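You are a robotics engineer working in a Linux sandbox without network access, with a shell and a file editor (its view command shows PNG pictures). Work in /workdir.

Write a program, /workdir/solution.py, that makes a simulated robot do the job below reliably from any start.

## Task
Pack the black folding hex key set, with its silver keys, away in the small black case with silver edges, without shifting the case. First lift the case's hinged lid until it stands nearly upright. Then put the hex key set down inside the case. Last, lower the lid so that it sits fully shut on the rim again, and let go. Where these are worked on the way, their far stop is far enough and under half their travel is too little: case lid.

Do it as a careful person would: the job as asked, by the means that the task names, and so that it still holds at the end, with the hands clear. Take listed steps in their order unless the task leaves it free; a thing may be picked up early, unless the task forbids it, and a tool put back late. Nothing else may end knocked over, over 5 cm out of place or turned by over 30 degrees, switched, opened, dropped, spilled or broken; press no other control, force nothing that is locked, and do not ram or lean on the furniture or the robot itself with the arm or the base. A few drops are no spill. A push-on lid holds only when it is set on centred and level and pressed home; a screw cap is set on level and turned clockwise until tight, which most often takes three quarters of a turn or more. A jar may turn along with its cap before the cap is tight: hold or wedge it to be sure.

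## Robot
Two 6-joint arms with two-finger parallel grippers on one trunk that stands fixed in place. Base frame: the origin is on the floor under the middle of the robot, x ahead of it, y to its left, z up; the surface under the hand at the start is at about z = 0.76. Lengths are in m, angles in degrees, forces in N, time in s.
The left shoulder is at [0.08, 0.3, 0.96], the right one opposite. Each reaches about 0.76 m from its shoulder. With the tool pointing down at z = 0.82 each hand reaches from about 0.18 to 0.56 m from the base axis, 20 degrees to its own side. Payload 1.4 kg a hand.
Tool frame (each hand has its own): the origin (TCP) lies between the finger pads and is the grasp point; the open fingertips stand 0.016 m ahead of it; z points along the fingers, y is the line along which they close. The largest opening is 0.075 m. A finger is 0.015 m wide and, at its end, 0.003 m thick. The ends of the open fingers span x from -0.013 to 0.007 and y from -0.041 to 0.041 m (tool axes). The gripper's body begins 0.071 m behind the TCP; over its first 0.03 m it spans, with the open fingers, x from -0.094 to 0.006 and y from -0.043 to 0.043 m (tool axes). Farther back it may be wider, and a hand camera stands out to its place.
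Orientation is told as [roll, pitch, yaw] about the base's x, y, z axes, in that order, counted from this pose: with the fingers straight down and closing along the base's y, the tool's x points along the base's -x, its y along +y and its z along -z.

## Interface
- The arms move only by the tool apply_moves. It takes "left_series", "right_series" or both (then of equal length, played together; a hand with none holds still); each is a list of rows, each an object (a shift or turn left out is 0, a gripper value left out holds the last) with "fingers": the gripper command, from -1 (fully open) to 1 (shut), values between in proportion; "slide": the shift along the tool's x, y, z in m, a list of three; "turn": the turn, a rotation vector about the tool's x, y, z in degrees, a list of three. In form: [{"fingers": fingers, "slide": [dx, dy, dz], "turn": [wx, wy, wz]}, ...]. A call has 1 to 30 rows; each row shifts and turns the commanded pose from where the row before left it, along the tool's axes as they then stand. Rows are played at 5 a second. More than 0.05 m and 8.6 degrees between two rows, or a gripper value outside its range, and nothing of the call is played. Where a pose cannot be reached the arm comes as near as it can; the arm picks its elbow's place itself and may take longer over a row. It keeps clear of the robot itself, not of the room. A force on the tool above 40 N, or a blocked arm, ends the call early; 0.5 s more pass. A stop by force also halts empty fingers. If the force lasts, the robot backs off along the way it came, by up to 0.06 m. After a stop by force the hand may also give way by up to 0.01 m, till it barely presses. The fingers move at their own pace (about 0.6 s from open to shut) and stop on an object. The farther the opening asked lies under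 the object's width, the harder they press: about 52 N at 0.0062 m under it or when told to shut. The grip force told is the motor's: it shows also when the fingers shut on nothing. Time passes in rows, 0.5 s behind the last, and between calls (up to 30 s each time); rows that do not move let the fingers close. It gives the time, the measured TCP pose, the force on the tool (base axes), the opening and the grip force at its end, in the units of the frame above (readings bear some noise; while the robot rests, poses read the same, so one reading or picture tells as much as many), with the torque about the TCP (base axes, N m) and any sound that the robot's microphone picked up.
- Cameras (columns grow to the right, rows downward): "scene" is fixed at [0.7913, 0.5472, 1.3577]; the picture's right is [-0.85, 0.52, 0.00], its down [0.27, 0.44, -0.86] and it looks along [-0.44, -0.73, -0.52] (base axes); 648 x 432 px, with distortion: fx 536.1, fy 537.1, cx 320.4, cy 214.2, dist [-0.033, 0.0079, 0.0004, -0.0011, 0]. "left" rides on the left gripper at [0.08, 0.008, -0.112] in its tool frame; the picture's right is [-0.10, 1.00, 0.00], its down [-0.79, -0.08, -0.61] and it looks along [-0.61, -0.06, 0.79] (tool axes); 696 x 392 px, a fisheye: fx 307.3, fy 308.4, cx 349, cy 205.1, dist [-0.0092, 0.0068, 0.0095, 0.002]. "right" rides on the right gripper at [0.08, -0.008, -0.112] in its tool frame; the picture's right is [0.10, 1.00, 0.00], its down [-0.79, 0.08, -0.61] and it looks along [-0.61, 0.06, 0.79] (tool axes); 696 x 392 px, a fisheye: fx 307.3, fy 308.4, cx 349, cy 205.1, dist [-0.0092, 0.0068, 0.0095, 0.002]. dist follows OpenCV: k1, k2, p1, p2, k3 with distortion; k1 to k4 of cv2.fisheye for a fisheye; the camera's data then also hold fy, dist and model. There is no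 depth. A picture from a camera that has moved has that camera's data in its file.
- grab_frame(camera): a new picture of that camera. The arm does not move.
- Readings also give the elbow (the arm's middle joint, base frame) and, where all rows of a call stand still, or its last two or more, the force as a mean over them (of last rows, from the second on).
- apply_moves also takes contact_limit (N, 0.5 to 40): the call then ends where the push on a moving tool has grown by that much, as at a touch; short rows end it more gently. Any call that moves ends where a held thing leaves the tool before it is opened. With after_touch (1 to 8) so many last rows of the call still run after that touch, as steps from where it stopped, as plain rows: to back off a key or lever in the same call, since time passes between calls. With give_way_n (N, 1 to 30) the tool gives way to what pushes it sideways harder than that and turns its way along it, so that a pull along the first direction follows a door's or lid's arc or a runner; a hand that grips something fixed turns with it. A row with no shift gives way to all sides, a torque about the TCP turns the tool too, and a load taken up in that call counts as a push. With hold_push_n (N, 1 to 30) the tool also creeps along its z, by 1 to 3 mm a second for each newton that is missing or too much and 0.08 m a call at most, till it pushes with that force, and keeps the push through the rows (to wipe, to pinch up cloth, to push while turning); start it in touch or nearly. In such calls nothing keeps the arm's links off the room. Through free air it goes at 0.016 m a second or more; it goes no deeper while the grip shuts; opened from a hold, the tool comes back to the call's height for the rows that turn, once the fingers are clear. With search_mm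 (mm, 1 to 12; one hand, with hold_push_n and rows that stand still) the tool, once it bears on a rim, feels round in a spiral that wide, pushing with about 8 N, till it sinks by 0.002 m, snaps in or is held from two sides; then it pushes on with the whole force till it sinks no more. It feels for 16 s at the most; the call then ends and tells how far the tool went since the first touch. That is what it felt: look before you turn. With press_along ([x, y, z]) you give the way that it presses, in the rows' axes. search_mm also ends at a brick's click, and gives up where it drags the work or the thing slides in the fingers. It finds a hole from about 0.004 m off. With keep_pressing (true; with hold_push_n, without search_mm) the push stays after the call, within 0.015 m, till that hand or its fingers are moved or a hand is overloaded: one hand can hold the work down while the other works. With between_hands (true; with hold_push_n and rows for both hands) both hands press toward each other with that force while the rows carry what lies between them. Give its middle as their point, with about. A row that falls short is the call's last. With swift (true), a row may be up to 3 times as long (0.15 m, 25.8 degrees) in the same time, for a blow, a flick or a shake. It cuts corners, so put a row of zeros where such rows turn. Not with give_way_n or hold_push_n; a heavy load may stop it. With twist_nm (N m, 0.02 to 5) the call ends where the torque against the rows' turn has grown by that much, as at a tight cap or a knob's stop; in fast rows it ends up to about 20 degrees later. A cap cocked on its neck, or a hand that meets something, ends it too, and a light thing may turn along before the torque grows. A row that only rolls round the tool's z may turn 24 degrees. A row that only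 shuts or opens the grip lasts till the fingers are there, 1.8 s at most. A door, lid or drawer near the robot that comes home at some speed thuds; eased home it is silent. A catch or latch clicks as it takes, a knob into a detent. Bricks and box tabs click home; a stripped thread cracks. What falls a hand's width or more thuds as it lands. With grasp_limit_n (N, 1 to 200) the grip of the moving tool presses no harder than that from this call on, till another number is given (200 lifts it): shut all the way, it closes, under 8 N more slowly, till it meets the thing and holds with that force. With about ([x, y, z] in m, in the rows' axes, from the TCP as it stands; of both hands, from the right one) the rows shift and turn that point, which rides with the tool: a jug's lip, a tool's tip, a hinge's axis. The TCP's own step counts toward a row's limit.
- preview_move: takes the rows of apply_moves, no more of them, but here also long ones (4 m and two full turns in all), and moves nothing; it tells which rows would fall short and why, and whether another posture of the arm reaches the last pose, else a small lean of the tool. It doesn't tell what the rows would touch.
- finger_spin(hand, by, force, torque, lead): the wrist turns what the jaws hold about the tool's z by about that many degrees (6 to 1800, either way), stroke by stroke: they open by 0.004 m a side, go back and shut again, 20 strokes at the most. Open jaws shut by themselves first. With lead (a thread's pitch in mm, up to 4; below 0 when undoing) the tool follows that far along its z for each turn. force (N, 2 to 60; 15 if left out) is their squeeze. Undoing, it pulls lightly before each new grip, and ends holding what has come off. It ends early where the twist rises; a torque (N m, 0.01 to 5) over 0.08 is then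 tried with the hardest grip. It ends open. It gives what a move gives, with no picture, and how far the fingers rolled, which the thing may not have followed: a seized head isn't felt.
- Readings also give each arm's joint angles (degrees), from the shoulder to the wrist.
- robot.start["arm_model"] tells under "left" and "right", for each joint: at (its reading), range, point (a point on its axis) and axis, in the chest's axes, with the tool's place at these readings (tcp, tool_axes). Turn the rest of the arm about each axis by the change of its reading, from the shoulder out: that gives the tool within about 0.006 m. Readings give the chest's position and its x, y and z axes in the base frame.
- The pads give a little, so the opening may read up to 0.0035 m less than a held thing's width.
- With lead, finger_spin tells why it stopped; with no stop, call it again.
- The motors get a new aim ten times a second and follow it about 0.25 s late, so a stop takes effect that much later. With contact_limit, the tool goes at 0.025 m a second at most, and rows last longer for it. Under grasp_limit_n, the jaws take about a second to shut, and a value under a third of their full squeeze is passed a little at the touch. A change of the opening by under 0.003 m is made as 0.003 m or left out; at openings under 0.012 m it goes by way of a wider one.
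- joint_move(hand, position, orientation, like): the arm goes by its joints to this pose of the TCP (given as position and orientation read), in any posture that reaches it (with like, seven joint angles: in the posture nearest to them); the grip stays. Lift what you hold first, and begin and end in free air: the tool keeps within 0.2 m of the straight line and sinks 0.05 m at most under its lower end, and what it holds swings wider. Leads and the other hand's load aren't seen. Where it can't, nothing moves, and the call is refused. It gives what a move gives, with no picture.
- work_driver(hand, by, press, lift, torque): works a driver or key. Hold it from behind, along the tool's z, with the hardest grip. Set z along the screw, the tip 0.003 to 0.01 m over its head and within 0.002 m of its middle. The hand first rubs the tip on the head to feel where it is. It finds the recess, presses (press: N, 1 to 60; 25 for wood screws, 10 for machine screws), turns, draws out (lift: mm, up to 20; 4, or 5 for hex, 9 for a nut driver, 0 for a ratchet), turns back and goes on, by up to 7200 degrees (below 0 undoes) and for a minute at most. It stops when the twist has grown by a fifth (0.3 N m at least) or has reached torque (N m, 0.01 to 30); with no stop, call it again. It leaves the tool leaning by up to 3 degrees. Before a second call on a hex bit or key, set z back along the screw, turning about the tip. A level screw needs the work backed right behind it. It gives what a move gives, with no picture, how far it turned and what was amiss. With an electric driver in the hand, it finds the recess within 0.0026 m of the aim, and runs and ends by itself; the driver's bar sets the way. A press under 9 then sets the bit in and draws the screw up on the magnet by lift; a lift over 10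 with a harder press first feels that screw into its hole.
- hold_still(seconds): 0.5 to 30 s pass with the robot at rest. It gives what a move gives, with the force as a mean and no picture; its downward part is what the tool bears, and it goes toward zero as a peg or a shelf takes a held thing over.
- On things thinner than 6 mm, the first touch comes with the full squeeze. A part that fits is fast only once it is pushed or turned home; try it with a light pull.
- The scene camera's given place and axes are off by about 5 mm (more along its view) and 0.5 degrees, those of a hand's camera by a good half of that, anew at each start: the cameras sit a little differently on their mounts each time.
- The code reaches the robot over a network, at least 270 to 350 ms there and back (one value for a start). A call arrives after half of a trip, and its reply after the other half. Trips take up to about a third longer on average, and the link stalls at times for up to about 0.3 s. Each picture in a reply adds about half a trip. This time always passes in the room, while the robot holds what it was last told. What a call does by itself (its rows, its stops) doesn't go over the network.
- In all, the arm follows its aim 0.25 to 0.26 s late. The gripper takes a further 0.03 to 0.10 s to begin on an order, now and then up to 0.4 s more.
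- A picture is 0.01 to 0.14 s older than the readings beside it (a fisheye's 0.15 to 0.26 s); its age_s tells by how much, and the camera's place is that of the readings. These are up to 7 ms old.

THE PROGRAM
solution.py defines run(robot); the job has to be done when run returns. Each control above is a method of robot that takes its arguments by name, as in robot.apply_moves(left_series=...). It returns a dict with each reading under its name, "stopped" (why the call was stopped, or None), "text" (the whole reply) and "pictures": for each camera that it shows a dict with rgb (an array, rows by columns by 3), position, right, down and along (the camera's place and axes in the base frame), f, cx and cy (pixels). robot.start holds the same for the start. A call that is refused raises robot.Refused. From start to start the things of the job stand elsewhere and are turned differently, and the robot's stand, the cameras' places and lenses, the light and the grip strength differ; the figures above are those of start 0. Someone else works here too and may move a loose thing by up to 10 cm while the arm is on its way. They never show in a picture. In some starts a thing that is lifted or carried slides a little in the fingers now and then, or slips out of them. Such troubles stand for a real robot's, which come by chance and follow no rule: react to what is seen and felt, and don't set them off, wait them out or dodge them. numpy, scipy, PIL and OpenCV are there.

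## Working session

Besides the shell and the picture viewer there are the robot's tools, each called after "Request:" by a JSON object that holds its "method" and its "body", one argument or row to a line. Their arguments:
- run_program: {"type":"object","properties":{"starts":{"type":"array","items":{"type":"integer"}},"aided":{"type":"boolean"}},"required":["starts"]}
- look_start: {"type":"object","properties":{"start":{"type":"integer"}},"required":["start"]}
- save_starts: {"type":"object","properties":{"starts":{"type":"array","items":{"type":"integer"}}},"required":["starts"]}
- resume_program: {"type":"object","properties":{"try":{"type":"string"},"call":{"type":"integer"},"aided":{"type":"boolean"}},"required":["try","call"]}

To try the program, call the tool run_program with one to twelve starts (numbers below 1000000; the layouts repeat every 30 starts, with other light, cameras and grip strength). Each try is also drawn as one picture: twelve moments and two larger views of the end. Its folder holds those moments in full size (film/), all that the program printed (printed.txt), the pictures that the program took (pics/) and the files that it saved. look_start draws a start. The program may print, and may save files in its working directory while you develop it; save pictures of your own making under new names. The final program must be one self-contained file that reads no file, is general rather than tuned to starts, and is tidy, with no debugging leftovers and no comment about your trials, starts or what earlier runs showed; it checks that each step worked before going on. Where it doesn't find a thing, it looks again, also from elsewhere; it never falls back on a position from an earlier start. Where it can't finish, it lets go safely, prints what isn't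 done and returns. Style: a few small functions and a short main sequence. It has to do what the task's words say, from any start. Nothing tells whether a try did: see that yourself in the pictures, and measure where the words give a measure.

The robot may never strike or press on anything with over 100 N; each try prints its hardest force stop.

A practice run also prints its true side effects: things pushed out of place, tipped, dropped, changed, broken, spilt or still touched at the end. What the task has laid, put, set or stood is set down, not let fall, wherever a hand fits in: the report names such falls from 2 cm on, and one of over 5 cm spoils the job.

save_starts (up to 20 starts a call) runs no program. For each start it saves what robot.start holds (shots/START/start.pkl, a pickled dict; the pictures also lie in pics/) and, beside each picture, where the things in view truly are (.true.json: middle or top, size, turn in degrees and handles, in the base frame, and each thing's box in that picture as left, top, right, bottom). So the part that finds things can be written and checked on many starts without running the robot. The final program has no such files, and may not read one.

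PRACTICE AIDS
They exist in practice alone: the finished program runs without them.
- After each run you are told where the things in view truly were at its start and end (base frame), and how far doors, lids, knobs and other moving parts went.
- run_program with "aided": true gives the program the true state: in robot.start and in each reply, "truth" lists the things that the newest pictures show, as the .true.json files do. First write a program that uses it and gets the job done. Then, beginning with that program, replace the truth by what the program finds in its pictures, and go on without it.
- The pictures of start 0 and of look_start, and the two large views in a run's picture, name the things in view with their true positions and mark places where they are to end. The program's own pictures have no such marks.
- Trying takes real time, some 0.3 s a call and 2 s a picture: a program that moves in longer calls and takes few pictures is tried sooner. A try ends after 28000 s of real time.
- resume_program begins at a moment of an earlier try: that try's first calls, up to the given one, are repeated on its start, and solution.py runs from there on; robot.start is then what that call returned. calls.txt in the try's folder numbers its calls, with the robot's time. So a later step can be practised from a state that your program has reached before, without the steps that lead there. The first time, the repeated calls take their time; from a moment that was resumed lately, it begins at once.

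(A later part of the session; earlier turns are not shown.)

```bash
cd /workdir && cat dev/p3.py
```

```text
# ---------------------------------------------------------------- plans

OPEN, SHUT = 86.0, -3.0
PINCH_GAP, PICK_GAP, RELEASE_GAP = 0.034, 0.05, 0.039
RAISED = shift(0.04 * Z)
GRASPS = np.array([[-0.037, -55, -1, -22, -25], [0.037, 55, 1, 22, 25]])
PLACINGS = np.array([[-90, -50, -180, -0.03, -0.02], [270, 50, 180, 0.03, 0.02]])
NO_PLAN = 10
PINCH_FORCE = 4.5  # light enough for the tab to turn between the fingers


def clearance(case, points, angle):
    """How far points are from the case and its lid; negative inside them."""
    gaps = []
    for T, low, high in ((case.pose, 0, RIM), (case.pose @ hinged(angle), RIM, LID_TOP)):
        back = inv(T @ shift((low + high) / 2 * Z))[:3]
        d = np.abs(back[:, :3] @ points.reshape(-1, 3).T + back[:, 3:]) - np.c_[[*HALF, (high - low) / 2]]
        gaps.append(np.sqrt((over(d) ** 2).sum(0)) + np.minimum(d.max(0), 0))
    return np.minimum(*gaps).reshape(points.shape[:-1])


def lift_needed(case, points, margin, outside):
    """How far points, in the open case's frame, must be raised to be reached straight from above with this margin."""
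    u, v = np.abs(points[..., 0]) - HALF[0], points[..., 1]
    wall = np.maximum(u, np.abs(v) - HALF[1])
    level = np.where(wall < -0.004 - margin, FLOOR, np.where(wall < 0.002 + margin, RIM + margin, outside))
    lid = (u < 0.002 + margin) & (v > HINGE[1] - 0.08 * np.cos(np.radians(case.angle)) - margin) & (v < 0.06 + margin)
    return (np.where(lid, 0.172 + margin, level) - points[..., 2]).max(-1)


def over_case(case, points, margin):
    return (np.abs(place(inv(case.pose), points)[..., :2]) < HALF + margin).all(-1)


def stand_gap(points):
    return np.maximum(points[..., 0] - 0.215, points[..., 2] - 0.905)


def room(case, points):
    """How far points are from all that a travelling hand must keep clear of."""
    return np.minimum.reduce([clearance(case, points, case.angle), points[..., 2] - CLUTTER, stand_gap(points)])


def lowness(points):
    """A cost for hand points that come down among the other things on the top, or near the robot's stand."""
    lowest = points[..., 2].min(-1)
    return sunk(lowest) + 2000 * over(TABLE + 0.02 - lowest) + 2000 * over(-stand_gap(points).min(-1))


def pointing(hand, target, heading, pitch, roll):
    """Tool axes for a heading that is counted from the line from the arm's base to the target."""
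    way = target - hand.root
    return rot(Z, np.degrees(np.arctan2(way[1], way[0])) + heading) @ rot(Y, 90 + pitch) @ rot(Z, roll)


def plan_path(hand, goal, case):
    """Joint angles that lead to the goal through free air: the arm is raised on the way as little as will do."""
    lifts = grid((0, 4, 8, 12, 17, 23, 30, 40), (0, 0.7, 1.2, -0.5))
    raised = lifts[:, :1] * (np.outer(lifts[:, 1], [0, 0, 1, 0, 0, 0]) - [0, 1, 0, 0, 0, 0])
    corners = [hand.read + 0 * raised, hand.read + raised, goal + raised, goal + 0 * raised]
    paths = np.concatenate([np.linspace(a, b, n, axis=1) for a, b, n in zip(corners, corners[1:], (12, 30, 12))], 1)
    at = place(hand.pose(paths), hand.points())
    free = room(case, at)
    wanted = np.minimum(*(free[:, [i]] + 0.5 * norm(at - at[:, [i]], axis=-1) for i in (0, -1))).clip(max=0.035)
    best = (1000 * over(wanted - free - 0.002).max((1, 2)) + 5 * strain(paths[:, 11:-11]).max(1) + lifts[:, 0] / 4).argmin()
    return [corner[best] for corner in corners[1:]] if best else [goal]


class Top:
    """The bench top as a picture shows it: where its wood is bare, but for the hex key set, and where it ends."""
    CELLS = grid(np.arange(200) * 0.004, np.arange(200) * 0.004 - 0.4, [TABLE])

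    def __init__(self, pic, keys):
        red, warm = pic.planes
        plain = cv2.erode(red, np.ones((2, 2))) > 0.72 * cv2.medianBlur(red.astype(np.uint8), 21)
        bare = pic.shows(pic.wood * plain * (warm > 0.5 * np.quantile(warm, 0.97)), self.CELLS)
        own = pic.covered(self.CELLS, [(KEYS_MASK, keys.pose @ shift(0.005 * k)) for k in (X, -X, Y, -Y)])
        self.spaces = 0.004 * distance_transform_edt((bare | own).reshape(200, 200))
        inner = self.CELLS[self.spaces.ravel() > min(0.035, self.spaces.max() / 2)]
        self.edges = ConvexHull(np.r_[inner, [keys.place]][:, :2]).equations

    def space(self, points):
        """How far points are from anything but bare wood."""
        return map_coordinates(self.spaces, np.moveaxis((points - self.CELLS[0])[..., :2] / 0.004, -1, 0), order=1)

    def level(self, points):
        """How far above the top a hand must stay at these points."""
        return np.interp(self.space(points), [0.015, 0.035], [CLUTTER + 0.012 - TABLE, 0.04])

    def outside(self, points):
        """How far points are beyond the inner part of the top."""
        return over((points[..., :2] @ self.edges[:, :2].T + self.edges[:, 2]).max(-1))


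def plan_view(hand, thing, case, top, near):
    """Joint angles, close to those near, from which the hand's camera has the whole thing in view.

    An open lid is seen partly from its side, which tells its angle. What the hand holds is kept out of the way and over the top.
    """
    middle, points = thing.place + (thing.height + 0.0003 * thing.angle * (thing is case)) * Z, hand.points()
    best = 0.16 + thing.size * 0.75 + 0.0005 * thing.angle * (thing is case)

    def pose(x):
        R = pointing(hand, middle, *x[..., :3].T)
        sight = unit(np.sign(x[..., 4:]) * (hand.load is not None) * 0.55 * Y + [-0.29, 0, 0.96])
        return frame(R, middle - (R @ (hand.mount[:3, 3] + x[..., 3:4] * sight)[..., None])[..., 0])

    def cost(x):
        q, at = hand.joints(pose(x)), place(pose(x), points)
        sight = np.abs(unit(place(pose(x), hand.mount[:3, 3])[:, 0] - middle) @ (case.pose @ hinged(case.angle))[:3, :3])
        poor = 15 * (x[:, 3] - best) + (over(55 - x[:, 1]) / 20) ** 2 + 15 * over(sight[:, 2] - 0.8 + 0.002 * case.angle) * (thing is case)
        if hand.load is not None:
            poor += 80 * top.outside(pose(x)[:, :3, 3])
        elif thing is case and len(case.angles) > 1:
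            poor += 12 * over(0.5 - sight[:, 0])
        return strain(q) + 300 * over(0.04 - room(case, at).min(-1)) + poor + (norm(q - near, axis=1) / 70) ** 2

    return hand.joints(pose(cheapest(cost, [-60, 25, -100, best, -1], [60, 88, 100, best + 0.15, 1], 2000)[1]))


class LidWork:
    """A way to turn the lid: a point of the fingertips stays on a point of the lid, while the hand turns by a share of the lid's angle.

    The fingers pinch the tab by its sides, from the front or, to draw it, from behind the hinge; or, shut, they hook the tab
    from below, lift the lid's underside or push its top. The numbers are the hand's heading, pitch and roll, that share,
    which corner of the fingertips touches, and where along the lid or how far the fingers reach past the tab.
    """
    RANGES = {'pinch': ([-8, -30, 0, -0.5, -1, 0], [8, 88, 0, 1, 1, 0]),
              'draw': ([-8, -88, 0, -0.5, -1, 0], [8, -30, 0, 1, 1, 0.009]),
              'hook': ([-85, -5, -113, -0.3, -1, 0], [85, 60, 113, 0.7, 1, 0]),
              'lift': ([-85, -15, -113, -0.3, -1, -0.045], [85, 85, 113, 0.7, 1, 0.045]),
              'push': ([-85, 0, -113, -0.3, -1, -0.058], [85, 90, 113, 0.7, 1, 0.058])}
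    SPOTS = {'pinch': [-0.04, -0.04, 0.1105], 'draw': [-0.04, -0.04, 0.1105], 'hook': [-0.04, -0.04, 0.097],
             'lift': [0, -0.025, 0.088], 'push': [0, -0.024, 0.113]}
    OUTWARD = {'pinch': [0, -0.5, 0.7], 'hook': [0, -1, -0.2], 'lift': [0, -1, -0.3], 'push': [0, 0, 1.5]}

    def __init__(self, kind, hand, case, start, goal):
        self.kind, self.hand, self.case, self.start, self.goal = kind, hand, case, start, goal
        self.gap = PINCH_GAP if kind in ('pinch', 'draw') else 0
        self.cost, self.numbers = cheapest(self.costs, *self.RANGES[kind], 1000)
        self.numbers[4] = np.copysign(1, self.numbers[4])

    def adjust(self):
        """Fits the plan to the newest measure of the case."""
        self.start = self.case.angle
        self.cost, self.numbers = cheapest(self.costs, *around(self.numbers, *self.RANGES[self.kind]), 300)

    def contact(self, x):
        """The tool's axes at the start and the point of the fingertips."""
        if self.gap:
            R = rot(Z, self.case.yaw + x[..., 0]) @ rot(X, x[..., 1]) @ rot(Y, 180) @ rot(Z, np.where(x[..., 4] < 0, -90, 90))
            return R, [0.0045, 0, 0.013] - x[..., 5:] * Z
        return pointing(self.hand, self.case.place, *x[..., :3].T), np.where(x[..., 4:5] < 0, [-0.0055, 0, 0.0135], [0.0045, 0, 0.0135])

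    def pose(self, angle, away=0.0, x=None):
        """The tool's pose at an angle of the lid, drawn back from the contact by a distance.

        Pushing the lid toward the hinge would tip the light case: so a pinched tab is led a little outside its arc,
        and lifting fingers keep away from the upright lid's edge.
        """
        x = self.numbers if x is None else x
        (R, tip), lid = self.contact(x), self.case.pose @ hinged(angle)
        R = rot(-lid[:3, 0], x[..., 3] * (angle - self.start)) @ R
        slack = 0.0012 * min(abs(angle - self.start) / 6, 1) * (self.gap > 0 and angle > 15)
        inward = 0.008 * np.sin(np.radians(angle)) ** 2 * (self.kind == 'lift')
        spot = place(lid, self.SPOTS[self.kind] + x[..., 5:] * X * (self.gap == 0) + (inward - slack) * Y).reshape(x.shape[:-1] + (3,))
        back = unit(R @ [-1, 0, -0.3] if self.kind == 'draw' else lid[:3, :3] @ self.OUTWARD[self.kind] - R[..., 2])
        return frame(R, spot - (R @ tip[..., None])[..., 0] + away * back)

    def progress(self):
        """The lid's angle that goes with where the hand is."""
        angles = np.arange(-6, 95.0)
        return angles[np.argmin([norm((self.pose(a) - self.hand.pose())[:3, 3]) for a in angles])]

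    def costs(self, x):
        points, first, last = hand_points(self.gap), over(self.start), over(self.goal)
        wanted = np.minimum(0.12 * norm(points - self.contact(x)[1][..., None, :], axis=-1) - 0.004, 0.008)
        costs = []
        for angle, away in [(first, 0.04), (first, 0.02), (last, 0.035)] + [(a, 0) for a in np.linspace(first, last, 5)]:
            T = self.pose(angle, away, x)
            at, axes = place(T, points), (self.case.pose @ hinged(angle))[:3, :3].T @ T[:, :3, :3]
            clash = over(wanted - clearance(self.case, at, angle)).max(-1)
            costs.append(strain(self.hand.joints(T)) + lowness(at) + 2000 * clash + self.awkward(axes, x))
        own = 2 * (1 - x[:, 3]) ** 2 if self.kind == 'draw' and self.start > 20 else 0.3 * x[:, 3] ** 2
        return np.max(costs, 0) + 0.5 * np.mean(costs, 0) + own + 0.3 * (x[:, 5] / 0.05) ** 2

    def awkward(self, axes, x):
        """How badly the tool's axes, given in the lid's frame, suit the contact."""
        if self.gap:
            corner = unit(axes[:, :, 0] + axes[:, :, 2]) @ unit(Y - Z)
            own = 20 * over(axes[:, 1, 2] - 0.1) + 100 * (0.009 - x[:, 5]) + (self.start > 20) if self.kind == 'draw' else 3 * (self.goal > 60) + (x[:, 0] / 3) ** 2
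            return 1 + own + 1.2 * (1 - corner) ** 2 + 100 * over(0.1 - corner) + 0.5 * (x[:, 0] / 8) ** 2
        if self.kind == 'hook':
            return 1.6 + 10 * over(-axes[:, 2, 2] - 0.1) ** 2 + 10 * over(-axes[:, 2, 0] - 0.1) ** 2 + 3 * over(0.6 - axes[:, 1, 2])
        return (4 if self.kind == 'lift' else 2) * over(0.6 - axes[:, 2, 2] * (1 if self.kind == 'lift' else -1)) ** 2


def plan_lid(hands, case, goal, tried):
    """The first stroke of the easiest way to turn the lid to the goal in one or two; ways tried again and again give place."""
    def strokes(start, end):
        suits = {'pinch': end > 20, 'draw': start < end, 'hook': start < end < 60, 'lift': 15 < start < end, 'push': end < start}
        return [LidWork(kind, hand, case, start, end) for kind in suits if suits[kind] for hand in hands]

    half = 0.55 * goal + 0.45 * case.angle
    rest = min(work.cost for work in strokes(half, goal)) + 0.5
    works = [work for work in strokes(case.angle, goal) + strokes(case.angle, half) if work.cost < 1.5 * NO_PLAN]
    return min(works, default=None, key=lambda work: work.cost + rest * (work.goal != goal) + over(tried.count((work.kind, work.hand)) - 1))


def pick_gap(x):
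    return PICK_GAP + 0.0009 * np.abs(x[..., 4]) - 0.0004 * np.abs(x[..., 3])


def grasp(x):
    """The tool as it holds the hex key set, its fingertips just clear of the top.

    The numbers are the place along the set, the tilt toward an end and which way round the hand is; then its lean to one
    side and its twist, which the set follows as the fingers shut.
    """
    R = rot(Y, 180 + x[..., 1]) @ rot(Z, np.where(x[..., 2] < 0, 180, 0))
    tilt, lean = np.radians(np.abs(x[..., 1:2])), np.radians(np.abs(x[..., 3:4]))
    height = 0.0012 + 0.009 * np.cos(tilt) + 0.008 * np.sin(tilt) + (pick_gap(x)[..., None] / 2 + 0.002) * np.sin(lean)
    return frame(R, x[..., :1] * X + height * Z - R @ [-0.001, 0, 0.007])


def pick_pose(lying, x):
    return lying @ about(rot(Z, x[..., 4]) @ rot(X, x[..., 3]), KEYS_MIDDLE + x[..., :1] * X) @ grasp(x)


def backed(T, height):
    """The tool drawn back along its fingers till it stands so much higher."""
    return T @ shift(height / T[..., 2, 2:3] * Z)


def held(roll, x):
    """The pose of the hex key set in the tool's frame, once the fingers have shut on it."""
    return inv(grasp(x)) @ rolled(roll)


def grasp_cost(x):
    """A cost for grasps that are askew, and so may miss, or that bring the fingers or the gripper's body too near the top."""
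    heights = place(pick_pose(np.eye(4), x), hand_points(pick_gap(x)))[..., 2]
    body, askew = heights[..., FINGER_POINTS:].min(-1), (x[..., 3] / 7) ** 2 + over(np.abs(x[..., 3]) - 12) + (x[..., 4] / 8) ** 2
    return 2000 * (over(-heights.min(-1)) + over(0.012 - body)) + 60 * over(0.035 - body) + askew + 0.3 * (x[..., 0] / 0.035) ** 2


def pick_cost(hand, case, lying, x, height=0.05):
    """A cost for the way down to a grasp from this height, and up again with the set, past the case."""
    T = pick_pose(lying, x)
    way = np.stack([backed(T, share * height) for share in (0, 0.5, 1)])
    own = clearance(case, place(way[::2], hand_points(pick_gap(x))), case.angle).min((0, -1))
    carried = clearance(case, place(way @ inv(T) @ lying, KEYS_POINTS), case.angle).min(-1)
    tight = over(np.maximum(0.012 - own, np.minimum(carried[0], 0.012) - carried.min(0)))
    q = hand.joints(way[::2])
    stretched = 5 * (over(26 - q[..., 2]) / 14) ** 2  # a stretched arm cannot be led finely
    return (strain(q) + np.minimum(stretched, 5)).max(0) + 500 * tight + 5000 * over(tight - 0.009)


def placing(case, top, load, x):
    """The tool when the set is as deep in the case as it gets, the tool over the rim before that, and what it costs.

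    The numbers are the set's heading, slope and roll, and where its middle is in the case. It must come to lie flat:
    so it is not left leaning on a wall, and neither the rim nor a finger that lies under it sends it tumbling.
    """
    lying = frame(rot(Z, x[:, 0]) @ rot(Y, x[:, 1]) @ rot(X, x[:, 2]), x[:, 3:5] @ [X, Y]) @ shift(-KEYS_MIDDLE)
    T = lying @ inv(load)
    keys, own = place(lying, KEYS_POINTS), place(T, hand_points(RELEASE_GAP))
    alone = np.array([lift_needed(case, keys, margin, 0.2) for margin in (0.004, 0.008)])
    beside = top.level(place(case.pose, own))
    tight, easy = np.maximum(alone, [lift_needed(case, own, margin, beside) for margin in (0.003, 0.007)])
    lowest, askew = keys[np.arange(len(x)), keys[..., 2].argmin(1)], np.abs(np.sin(np.radians(x[:, 0])))
    fall, free_fall = tight - FLOOR - 0.01, tight + lowest[:, 2] - FLOOR
    space = HALF[0] - 0.004 + lowest[:, 0] * np.sign(lying[:, 0, 0] * x[:, 1])
    leaning = 200 * over(0.09 - space) + 8 * over(askew - 0.15) + 60 * over(askew - 0.33)
    tumbling = 5 * over(np.abs(T[:, 2, 1]) * np.hypot(x[:, 1], 20) + 110 * free_fall - 21)
    grazing = [200, 40] @ np.minimum(alone + lowest[:, 2] - FLOOR, 0.09) + 25 * np.minimum(easy - tight, 0.04)
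    cost = 60 * fall + 40 * free_fall + 200 * over(fall - 0.04) + leaning + tumbling + grazing
    down, above = (case.pose @ shift(lift[:, None] * Z) @ T for lift in (tight, np.maximum(tight, RIM + 0.012 - lowest[:, 2])))
    return down, above, cost + 0.4 * (x[:, 2] / 90) ** 2 + lowness(place(down, hand_points(RELEASE_GAP)[FINGER_POINTS:]))


def placing_cost(hand, case, top, load, x):
    down, above, cost = placing(case, top, load, x)
    return cost + np.maximum(strain(hand.joints(down)), strain(hand.joints(RAISED @ above)))


def best_hand(hands, cost, *bounds):
    """The least cost(hand, numbers), its numbers and its hand."""
    return min(((*cheapest(lambda x: cost(hand, x), *bounds), hand) for hand in hands), key=lambda plan: plan[0])


def plan_pick(hands, keys, case, top):
    """The cost, the numbers and the hand of the grasp from which the set can best be put into the case."""
    def cost(hand, x):
        return grasp_cost(x) + pick_cost(hand, case, keys.pose, x) + placing_cost(hand, case, top, held(keys.angle, x), x[:, 5:])

    return best_hand(hands, cost, *np.c_[GRASPS * [1, 1, 1, 1, 0], PLACINGS], 40000)


def plan_regrasp(hands, keys, case, top):
    """How to lay the set on a bare place from which it is best put into the case: the whole cost, the hand, the grasp and the place."""
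    def lying(x):
        return frame(rot(Z, x[..., 7]), keys.place + x[..., 5:7] @ [X, Y])

    def packing(hand, x):
        return grasp_cost(x) + placing_cost(hand, case, top, held(keys.angle, x), x[:, 5:])

    def moving(hand, x):
        free = top.space(place(lying(x), KEYS_POINTS)).min(-1)
        there = pick_cost(hand, case, lying(x), x[:, :5] * [1, 1, 1, 0, 0]) + pick_cost(second, case, lying(x), wanted)
        return grasp_cost(x) + pick_cost(hand, case, keys.pose, x) + there + 1000 * over(0.04 - free) + 30 * over(0.07 - free) + 5 * norm(x[:, 5:7], axis=1)

    last_cost, wanted, second = best_hand(hands, packing, *np.c_[GRASPS * [1, 0.8, 1, 0, 0], PLACINGS], 40000)
    first_cost, x, first = best_hand(hands, moving, *np.c_[GRASPS, np.outer([-1, 1], [0.25, 0.4, 180])], 30000)
    return first_cost + last_cost, first, x, lying(x)
```

```bash
cd /workdir && cat dev/p1.py
```

```text
"""Opens the small case, sets the hex key set down inside it and shuts the lid.

Things are found by fitting edge models to the pictures. Each contact is planned for the hand that reaches it best,
measured again with that hand's camera just before the touch, and checked afterwards.
"""
import cv2
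import numpy as np
from numpy.linalg import inv, norm
from scipy.linalg import eigvalsh
from scipy.ndimage import distance_transform_edt, map_coordinates
from scipy.spatial import ConvexHull
from scipy.spatial.transform import Rotation

X, Y, Z = np.eye(3)
TABLE, CLUTTER = 0.76, 0.83
RANDOM = np.random.default_rng(0)


class Setback(Exception):
    """One attempt at a step went wrong; the step can be tried again."""


class NotFound(Setback):
    """A thing was not seen from any place."""


# ---------------------------------------------------------------- geometry

def unit(v):
    return v / (norm(v, axis=-1, keepdims=True) + 1e-12)


def rot(axis, degrees=1.0):
    v = np.asarray(axis, float) * np.asarray(degrees, float)[..., None]
    return Rotation.from_rotvec(v.reshape(-1, 3), degrees=True).as_matrix().reshape(v.shape + (3,))


def turn_of(R):
    return Rotation.from_matrix(R).as_rotvec(degrees=True)


def frame(R=np.eye(3), p=(0, 0, 0)):
    R, p = np.asarray(R), np.asarray(p)
    T = np.zeros(np.broadcast_shapes(R.shape[:-2], p.shape[:-1]) + (4, 4))
    T[..., :3, :3], T[..., :3, 3], T[..., 3, 3] = R, p, 1
    return T


def shift(p):
    return frame(p=p)


def about(R, point):
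    return frame(R, point - (R @ point[..., None])[..., 0])


def place(T, points):
    return points @ np.swapaxes(T[..., :3, :3], -1, -2) + T[..., None, :3, 3]


def grid(*axes):
    return np.stack(np.meshgrid(*axes, indexing='ij'), -1).reshape(-1, len(axes)).astype(float)


def over(value):
    return np.maximum(value, 0)


def on_top(points):
    return (np.abs(points[..., :2] - [0.525, 0]) < [0.325, 0.45]).all(-1)


def cheapest(cost, low, high, count):
    """The numbers between low and high with the least cost: random samples, then ever closer ones round the best."""
    low, high = np.array(low, float), np.array(high, float)
    x = RANDOM.uniform(low, high, (count, len(low)))
    for spread in (0.1, 0.06, 0.04, 0.02, 0.01, 0.005, 0):
        costs = np.concatenate([cost(part) for part in np.array_split(x, len(x) // 300 + 1)])
        best = x[costs.argsort()[:count // 100]]
        noise = RANDOM.normal(0, spread, (20 * len(best), len(low))) * (high - low)
        x = np.r_[best, np.clip(np.repeat(best, 20, 0) + noise, low, high)]
    return costs.min(), best[0]


def around(x, low, high):
    """Narrow bounds round the numbers x, within the wide ones."""
    reach = 0.04 * np.subtract(high, low)
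    return np.maximum(x - reach, low), np.minimum(x + reach, high)


# ---------------------------------------------------------------- edge models in pictures

AIR, BLACK, METAL, GREY, HIDDEN = range(5)


class Solid:
    """A convex part: its bounding planes, and points and directions along its edges."""

    def __init__(self, look, *corners):
        corners = np.concatenate(corners)
        self.look, self.planes = look, np.unique(ConvexHull(corners).equations.round(6), axis=0)
        on = np.abs(corners @ self.planes[:, :3].T + self.planes[:, 3]) < 1e-5
        points, along = [], []
        for i, j in zip(*np.nonzero(np.triu(on.astype(int) @ on.T >= 2, 1))):
            edge = corners[j] - corners[i]
            n = int(norm(edge) / 0.004) + 1
            points += [corners[i] + edge * (k + 0.5) / n for k in range(n)]
            along += [unit(edge)] * n
        self.points, self.along = np.array(points), np.array(along)

    def hit(self, origin, rays):
        """How far along each ray the part is met (9 where it is missed), and how squarely."""
        slope = rays @ self.planes[:, :3].T + 1e-12
        t = -(self.planes[:, :3] @ origin + self.planes[:, 3]) / slope
        enter, leave = np.where(slope < 0, t, 0), np.where(slope > 0, t, 9).min(1)
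        face = np.arange(len(rays)), enter.argmax(1)
        return np.where(enter[face] < leave, enter[face], 9), -slope[face] / norm(rays, axis=1)


class Picture:
    """A picture as two planes: red, in which black parts stand out, and red less blue, in which grey ones do."""

    def __init__(self, data):
        self.data = data
        self.pose = frame(np.stack([data[k] for k in ('right', 'down', 'along')], 1), data['position'])
        rgb = cv2.GaussianBlur(data['rgb'].astype(np.float32), (0, 0), 0.7)
        self.planes = red, warm = np.stack([rgb[..., 0], over(rgb[..., 0] - rgb[..., 2])])
        self.wood = ((warm > 0.25 * red) & (red > 0.5 * np.median(red))).astype(np.float32)

    @property
    def eye(self):
        return self.pose[:3, 3]

    def pixel(self, points):
        x, y, z = np.moveaxis((points - self.eye) @ self.pose[:3, :3], -1, 0)
        c, r = self.data, np.hypot(x, y) + 1e-9
        if c['model'] == 'fisheye':
            a, terms = np.minimum(np.arctan2(r, z), 1.5), c['dist']
        else:
            a, terms = np.minimum(r / np.maximum(z, 1e-6), 1.5), c['dist'][:2]
        scale = a * np.polyval([*terms[::-1], 1], a * a) / r
        return np.stack([c['cx'] + c['f'] * x * scale, c['cy'] + c['fy'] * y * scale], -1)

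    def inside(self, uv):
        c = self.data
        framed = ((uv > 3) & (uv < np.array(c['rgb'].shape[1::-1]) - 4)).all(-1)
        return framed & (np.hypot(uv[..., 0] - c['cx'], uv[..., 1] - c['cy']) < 1.08 * c['f'])

    def shows(self, marked, points):
        """Which points fall on marked pixels."""
        uv = self.pixel(points)
        return self.inside(uv) & (map_coordinates(marked, uv.T[::-1], order=0) > 0)

    def covered(self, points, scene):
        """Which points lie in or behind the solids of a scene."""
        rays = points - self.eye
        return np.any([rays[:, 0] > 9] + [s.hit(place(inv(T), self.eye)[0], rays @ T[:3, :3])[0] < 1 for solids, T in scene for s in solids], 0)

    def value(self, plane, uv, order=1):
        return map_coordinates(self.planes, np.broadcast_arrays(plane, uv[..., 1], uv[..., 0]), order=order, mode='nearest')


class Outline:
    """The edges of a scene, a list of (solids, pose), that show in a picture as a step from dark to light.

    Black faces count unless they are seen so flat that they mirror; grey ones count against the wooden top.
    """

    def __init__(self, pic, scene, count=9999):
        parts = [(g, s, T, inv(T)) for g, (solids, T) in enumerate(scene) for s in solids]
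        drawn = [part for part in parts if part[1].look != HIDDEN]
        group = np.concatenate([[g] * len(s.points) for g, s, _, _ in drawn])
        rays = np.concatenate([place(T, s.points) for _, s, T, _ in drawn]) - pic.eye
        along = np.concatenate([s.along @ T[:3, :3].T for _, s, T, _ in drawn])
        reach = norm(rays, axis=1)
        across = unit(np.cross(along, rays)) * reach[:, None] / pic.data['f']
        fan = np.concatenate([rays + k * across for k in (-1.7, -0.3, 0.3, 1.7, 0)])
        hits = np.array([s.hit(place(back, pic.eye)[0], fan @ back[:3, :3].T) for _, s, _, back in parts])
        first = hits[:, 0].argmin(0)
        (depth, square), first = hits[first, :, np.arange(len(fan))].T.reshape(2, 5, -1), first.reshape(5, -1)
        behind = pic.eye + rays * (TABLE - pic.eye[2]) / np.minimum(rays[:, 2:], -1e-6)
        looks = np.where(depth < 9, np.array([s.look for _, s, _, _ in parts])[first], AIR)[:4]
        black = (looks[1:3] == BLACK).any(0)
        dark = looks == np.where(black, BLACK, GREY)
        shown = (dark[0] == dark[1]) & (dark[1] != dark[2]) & (dark[2] == dark[3])
        shown &= np.where(black, np.where(dark[1], square[0], square[3]) > 0.2, (looks == AIR).any(0) & on_top(behind))
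        shown &= (looks != HIDDEN).all(0) & (depth[4] > 1 - 0.002 / reach) & pic.inside(pic.pixel(rays + pic.eye))
        shown &= shown.cumsum() % max(1, shown.sum() // count) == 0
        ends = pic.eye + np.stack([rays, rays + across * np.where(dark[1], 1, -1)[:, None]], 1)
        self.pic, self.plane, self.size = pic, np.where(black, 0, 1)[shown], shown.sum()
        self.local = [place(inv(T), ends[shown & (group == g)].reshape(-1, 3)) for g, (_, T) in enumerate(scene)]

    def pixels(self, scene):
        """Where the edges lie for other poses of the scene, and the way to their lighter side."""
        uv = self.pic.pixel(np.concatenate([place(T, p) for (_, T), p in zip(scene, self.local) if len(p)], -2))
        return uv[..., ::2, :], unit(uv[..., 1::2, :] - uv[..., ::2, :])

    def contrast(self, scene, *steps):
        uv, normal = self.pixels(scene)
        dark, light = (np.stack([self.pic.value(self.plane, uv + side * k * normal, 0) for k in steps]) for side in (-1, 1))
        return (np.clip((light - dark) / (light + dark + 25), -0.2, 0.5) * self.pic.inside(uv)).mean((0, -1))

    def offsets(self, uv, normal, span):
        """For each edge point: how far along its normal the picture's step lies, and how clear it is."""
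        t = np.arange(-span - 2, span + 2.1, 0.5)
        line = self.pic.value(self.plane[:, None], uv[:, None] + t[:, None] * normal[:, None])
        rise, level, t = line[:, 4:] - line[:, :-4], line[:, 4:] + line[:, :-4] + 25, t[3:-3]
        peak = (rise[:, 1:-1] >= rise[:, :-2]) & (rise[:, 1:-1] >= rise[:, 2:])
        clear = np.minimum(rise / level, 0.3)[:, 1:-1] / 0.3 * peak
        n, i = np.arange(len(uv)), (clear * np.exp(-0.7 * (t / span) ** 2)).argmax(1)
        a, b, c = rise[n, i], rise[n, i + 1], rise[n, i + 2]
        return t[i] + 0.25 * np.clip((a - c) / (a - 2 * b + c - 1e-6), -1, 1), np.clip(clear[n, i] * 2 - 0.4, 0, 1)


def fit(pic, model, prior, sigma, start, spans):
    """Adjusts the numbers of model(numbers) till its edges lie on the picture's. Gives a score, the numbers and the doubt left in them.

    The score is the share of edges found; it is low unless they are found in both directions of the picture.
    """
    x, sigma = np.array(start, float), np.asarray(sigma, float)
    for span in spans:
        edges = Outline(pic, model(x))
        if edges.size < 20:
            return 0.0, x, sigma
        uv, normal = edges.pixels(model(x))
        offset, clear = edges.offsets(uv, normal, span)
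        J = ((edges.pixels(model(x + 0.01 * np.diag(sigma)))[0] - uv) * normal).sum(-1).T * 100
        step, pull = np.zeros(len(x)), (prior - x) / np.where(sigma > 0, sigma, np.inf)
        for scale in (0.6, 0.4, 0.3, 0.3):
            w = 0.3 * clear / (1 + ((offset - J @ step) / (scale * span)) ** 2) ** 2
            step = np.linalg.solve(J.T * w @ J + np.eye(len(x)), J.T * w @ offset + pull)
        x += step * sigma
    found = clear * np.exp(-((offset - J @ step) / 1.5) ** 2)
    ways = normal.T * np.where(edges.plane, 0.4, 1)
    shares = eigvalsh(ways * found @ normal + 0.5 * np.eye(2), ways @ normal + np.eye(2))
    return float(np.sqrt(shares.prod())), x, sigma * np.sqrt(np.diag(inv(J.T * w @ J + np.eye(len(x)))))


def best_fit(pic, model, prior, sigma, starts, spans=(14, 10, 7, 5, 3, 2)):
    """The best of the fits from several starts; of two that are alike, the one nearer to what was expected."""
    results = [fit(pic, model, prior, sigma, x, spans) for x in starts]
    return max(results, key=lambda result: result[0] - 0.015 * norm((result[1] - prior) / np.add(sigma, 1e-9)) ** 2)


def peaks(scores, tries, apart, count):
    found = []
    for _ in range(count):
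        found.append(tries[scores.argmax()])
        scores = np.where((np.abs(tries - found[-1]) < apart).all(1), -9, scores)
    return found


# ---------------------------------------------------------------- the things
# The case's x runs along the hinge, its y from the front to the hinge; both things have their origin under their middle.

RIM, LID_TOP, FLOOR = 0.09, 0.11, 0.004
HALF = np.array([0.0675, 0.0376])
HINGE = np.array([0, 0.038, RIM])
KEYS_MIDDLE = np.array([0, 0, 0.0095])


def strip(i, j, heights):
    corners = HALF + [(-0.009, 0.0001), (0.0001, -0.009), (0.0018, 0.0018)]
    return Solid(METAL, [(i * x, j * y, z) for x, y in corners for z in heights])


def slab(look, heights, wider=0.0):
    return Solid(look, grid(*np.outer(HALF + wider, [-1, 1]), heights))


def side_plate(s):
    outline = [(-0.046, 0.003), (-0.043, 0), (0.042, 0), (0.047, 0.005), (0.047, 0.0135), (0.042, 0.0185), (-0.043, 0.0185), (-0.046, 0.0155)]
    return Solid(BLACK, [(x, s * y, z) for x, z in outline for y in (0.0113, 0.0154)])


BODY = [slab(BLACK, (0, RIM + 0.0001))] + [strip(i, j, (0, RIM)) for i in (-1, 1) for j in (-1, 1)]
LID = [slab(BLACK, (RIM - 0.0001, 0.105)), slab(METAL, (0.105, LID_TOP), 0.0003), slab(GREY, (LID_TOP, LID_TOP + 0.0001), 0.0003),
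       Solid(GREY, grid((-0.05, -0.03), (-0.0415, -0.0377), (0.1, 0.1127))), strip(-1, -1, (RIM, 0.105)), strip(1, -1, (RIM, 0.105))]
KEYS = [side_plate(-1), side_plate(1), Solid(BLACK, grid((-0.0395, 0.0415), (-0.0144, 0.0144), (0, 0.0025))),
        Solid(METAL, grid([0.0434], (-0.0095, 0.0095), (0.006, 0.0173)), grid([-0.009], [0.0095], (0.0295, 0.0325)),
              grid([-0.029], [-0.0095], (0.02, 0.025)))]


def hinged(angle):
    return about(rot(-X, angle), HINGE)


def rolled(angle):
    """The hex key set as it lies when it is rolled about its long axis."""
    return shift(0.006 * np.abs(np.sin(np.radians(angle)))[..., None] * Z) @ about(rot(X, angle), KEYS_MIDDLE)


class Thing:
    """What is known of a thing. Its angle is that of the lid, or the roll of the hex key set."""

    def __init__(self, name, parts, size, height, angle_doubt):
        self.name, self.parts, self.size, self.height, self.angle_doubt = name, parts, size, height, angle_doubt
        self.place, self.yaw, self.angle, self.angles, self.may_be = None, 0.0, 0.0, [0], on_top
        self.only_spotted = True  # till a hand's camera has measured it, it may stand the other way round

    @property
    def pose(self):
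        return frame(rot(Z, self.yaw), self.place)

    def model(self, error, mask):
        """The scene for the numbers: place (3), yaw, three from which error() makes the camera's error, angle."""
        return lambda x: self.parts(error(x[..., 4:7]) @ frame(rot(Z, x[..., 3]), x[..., :3]), x[..., 7]) + mask

    def search(self, pic, angle, doubt, mask):
        """Tries every place and yaw where the picture shows something black on the wooden top."""
        model, pitch, turn = self.model(lambda v: about(rot(v), pic.eye), mask), 0.003 + 0.025 * self.size, np.eye(8)[3]
        likely = cv2.erode(pic.planes[0], np.ones((int(self.size * 300),) * 2)) < 0.3 * np.median(pic.planes[0]) + 15
        likely &= cv2.blur(pic.wood, (int(self.size * 1000) + 30,) * 2) > 0.25

        def fitting(x):
            middles = x[:, :3] + 0.3 * self.size * Z
            return pic.shows(likely, middles) & ~pic.covered(middles, mask) & self.may_be(middles)

        def plausible(x):
            body = place(frame(rot(Z, x[3]), x[:3]), self.size * grid(np.linspace(-0.7, 0.7, 5), (-0.25, 0, 0.25), [0.3]))
            return fitting(x[None])[0] and (self.may_be(body) & pic.inside(pic.pixel(body)) & ~pic.covered(body, mask)).mean() > 0.7

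        spots = grid(np.arange(0.2, 0.85, pitch), np.arange(-0.45, 0.45, pitch), [TABLE], *[[0]] * 4, [angle])
        spots = spots[fitting(spots)]
        if not len(spots):
            return 0.0, None
        spots[:, 3] = np.degrees(np.arctan2(*(spots[:, :2] - pic.eye[:2]).T[::-1]))
        middle = spots[norm(pic.pixel(spots[:, :3]) - [pic.data['cx'], 0.7 * pic.data['cy']], axis=1).argmin()]
        turns, scores = np.arange(0, 360, 9)[:, None] * turn, []
        for t in turns:
            edges = Outline(pic, model(middle + t), 40)
            scores.append(edges.contrast(model(spots + t), pitch * 550) if edges.size else np.zeros(len(spots)))
        starts = peaks(np.concatenate(scores), np.concatenate(spots + turns[:, None]), [0.02, 0.02, 1, 25, 1, 1, 1, 1], 12)
        sigma = [0.02, 0.02, 0.002, 15, doubt, doubt, doubt, self.angle_doubt * (angle > 0)]
        results = [fit(pic, model, x, sigma, x, (6, 4, 3, 2)) for s in starts for x in (s, s + 180 * turn)]
        return max(((score * plausible(x), x) for score, x, _ in results), key=lambda result: result[0])
```

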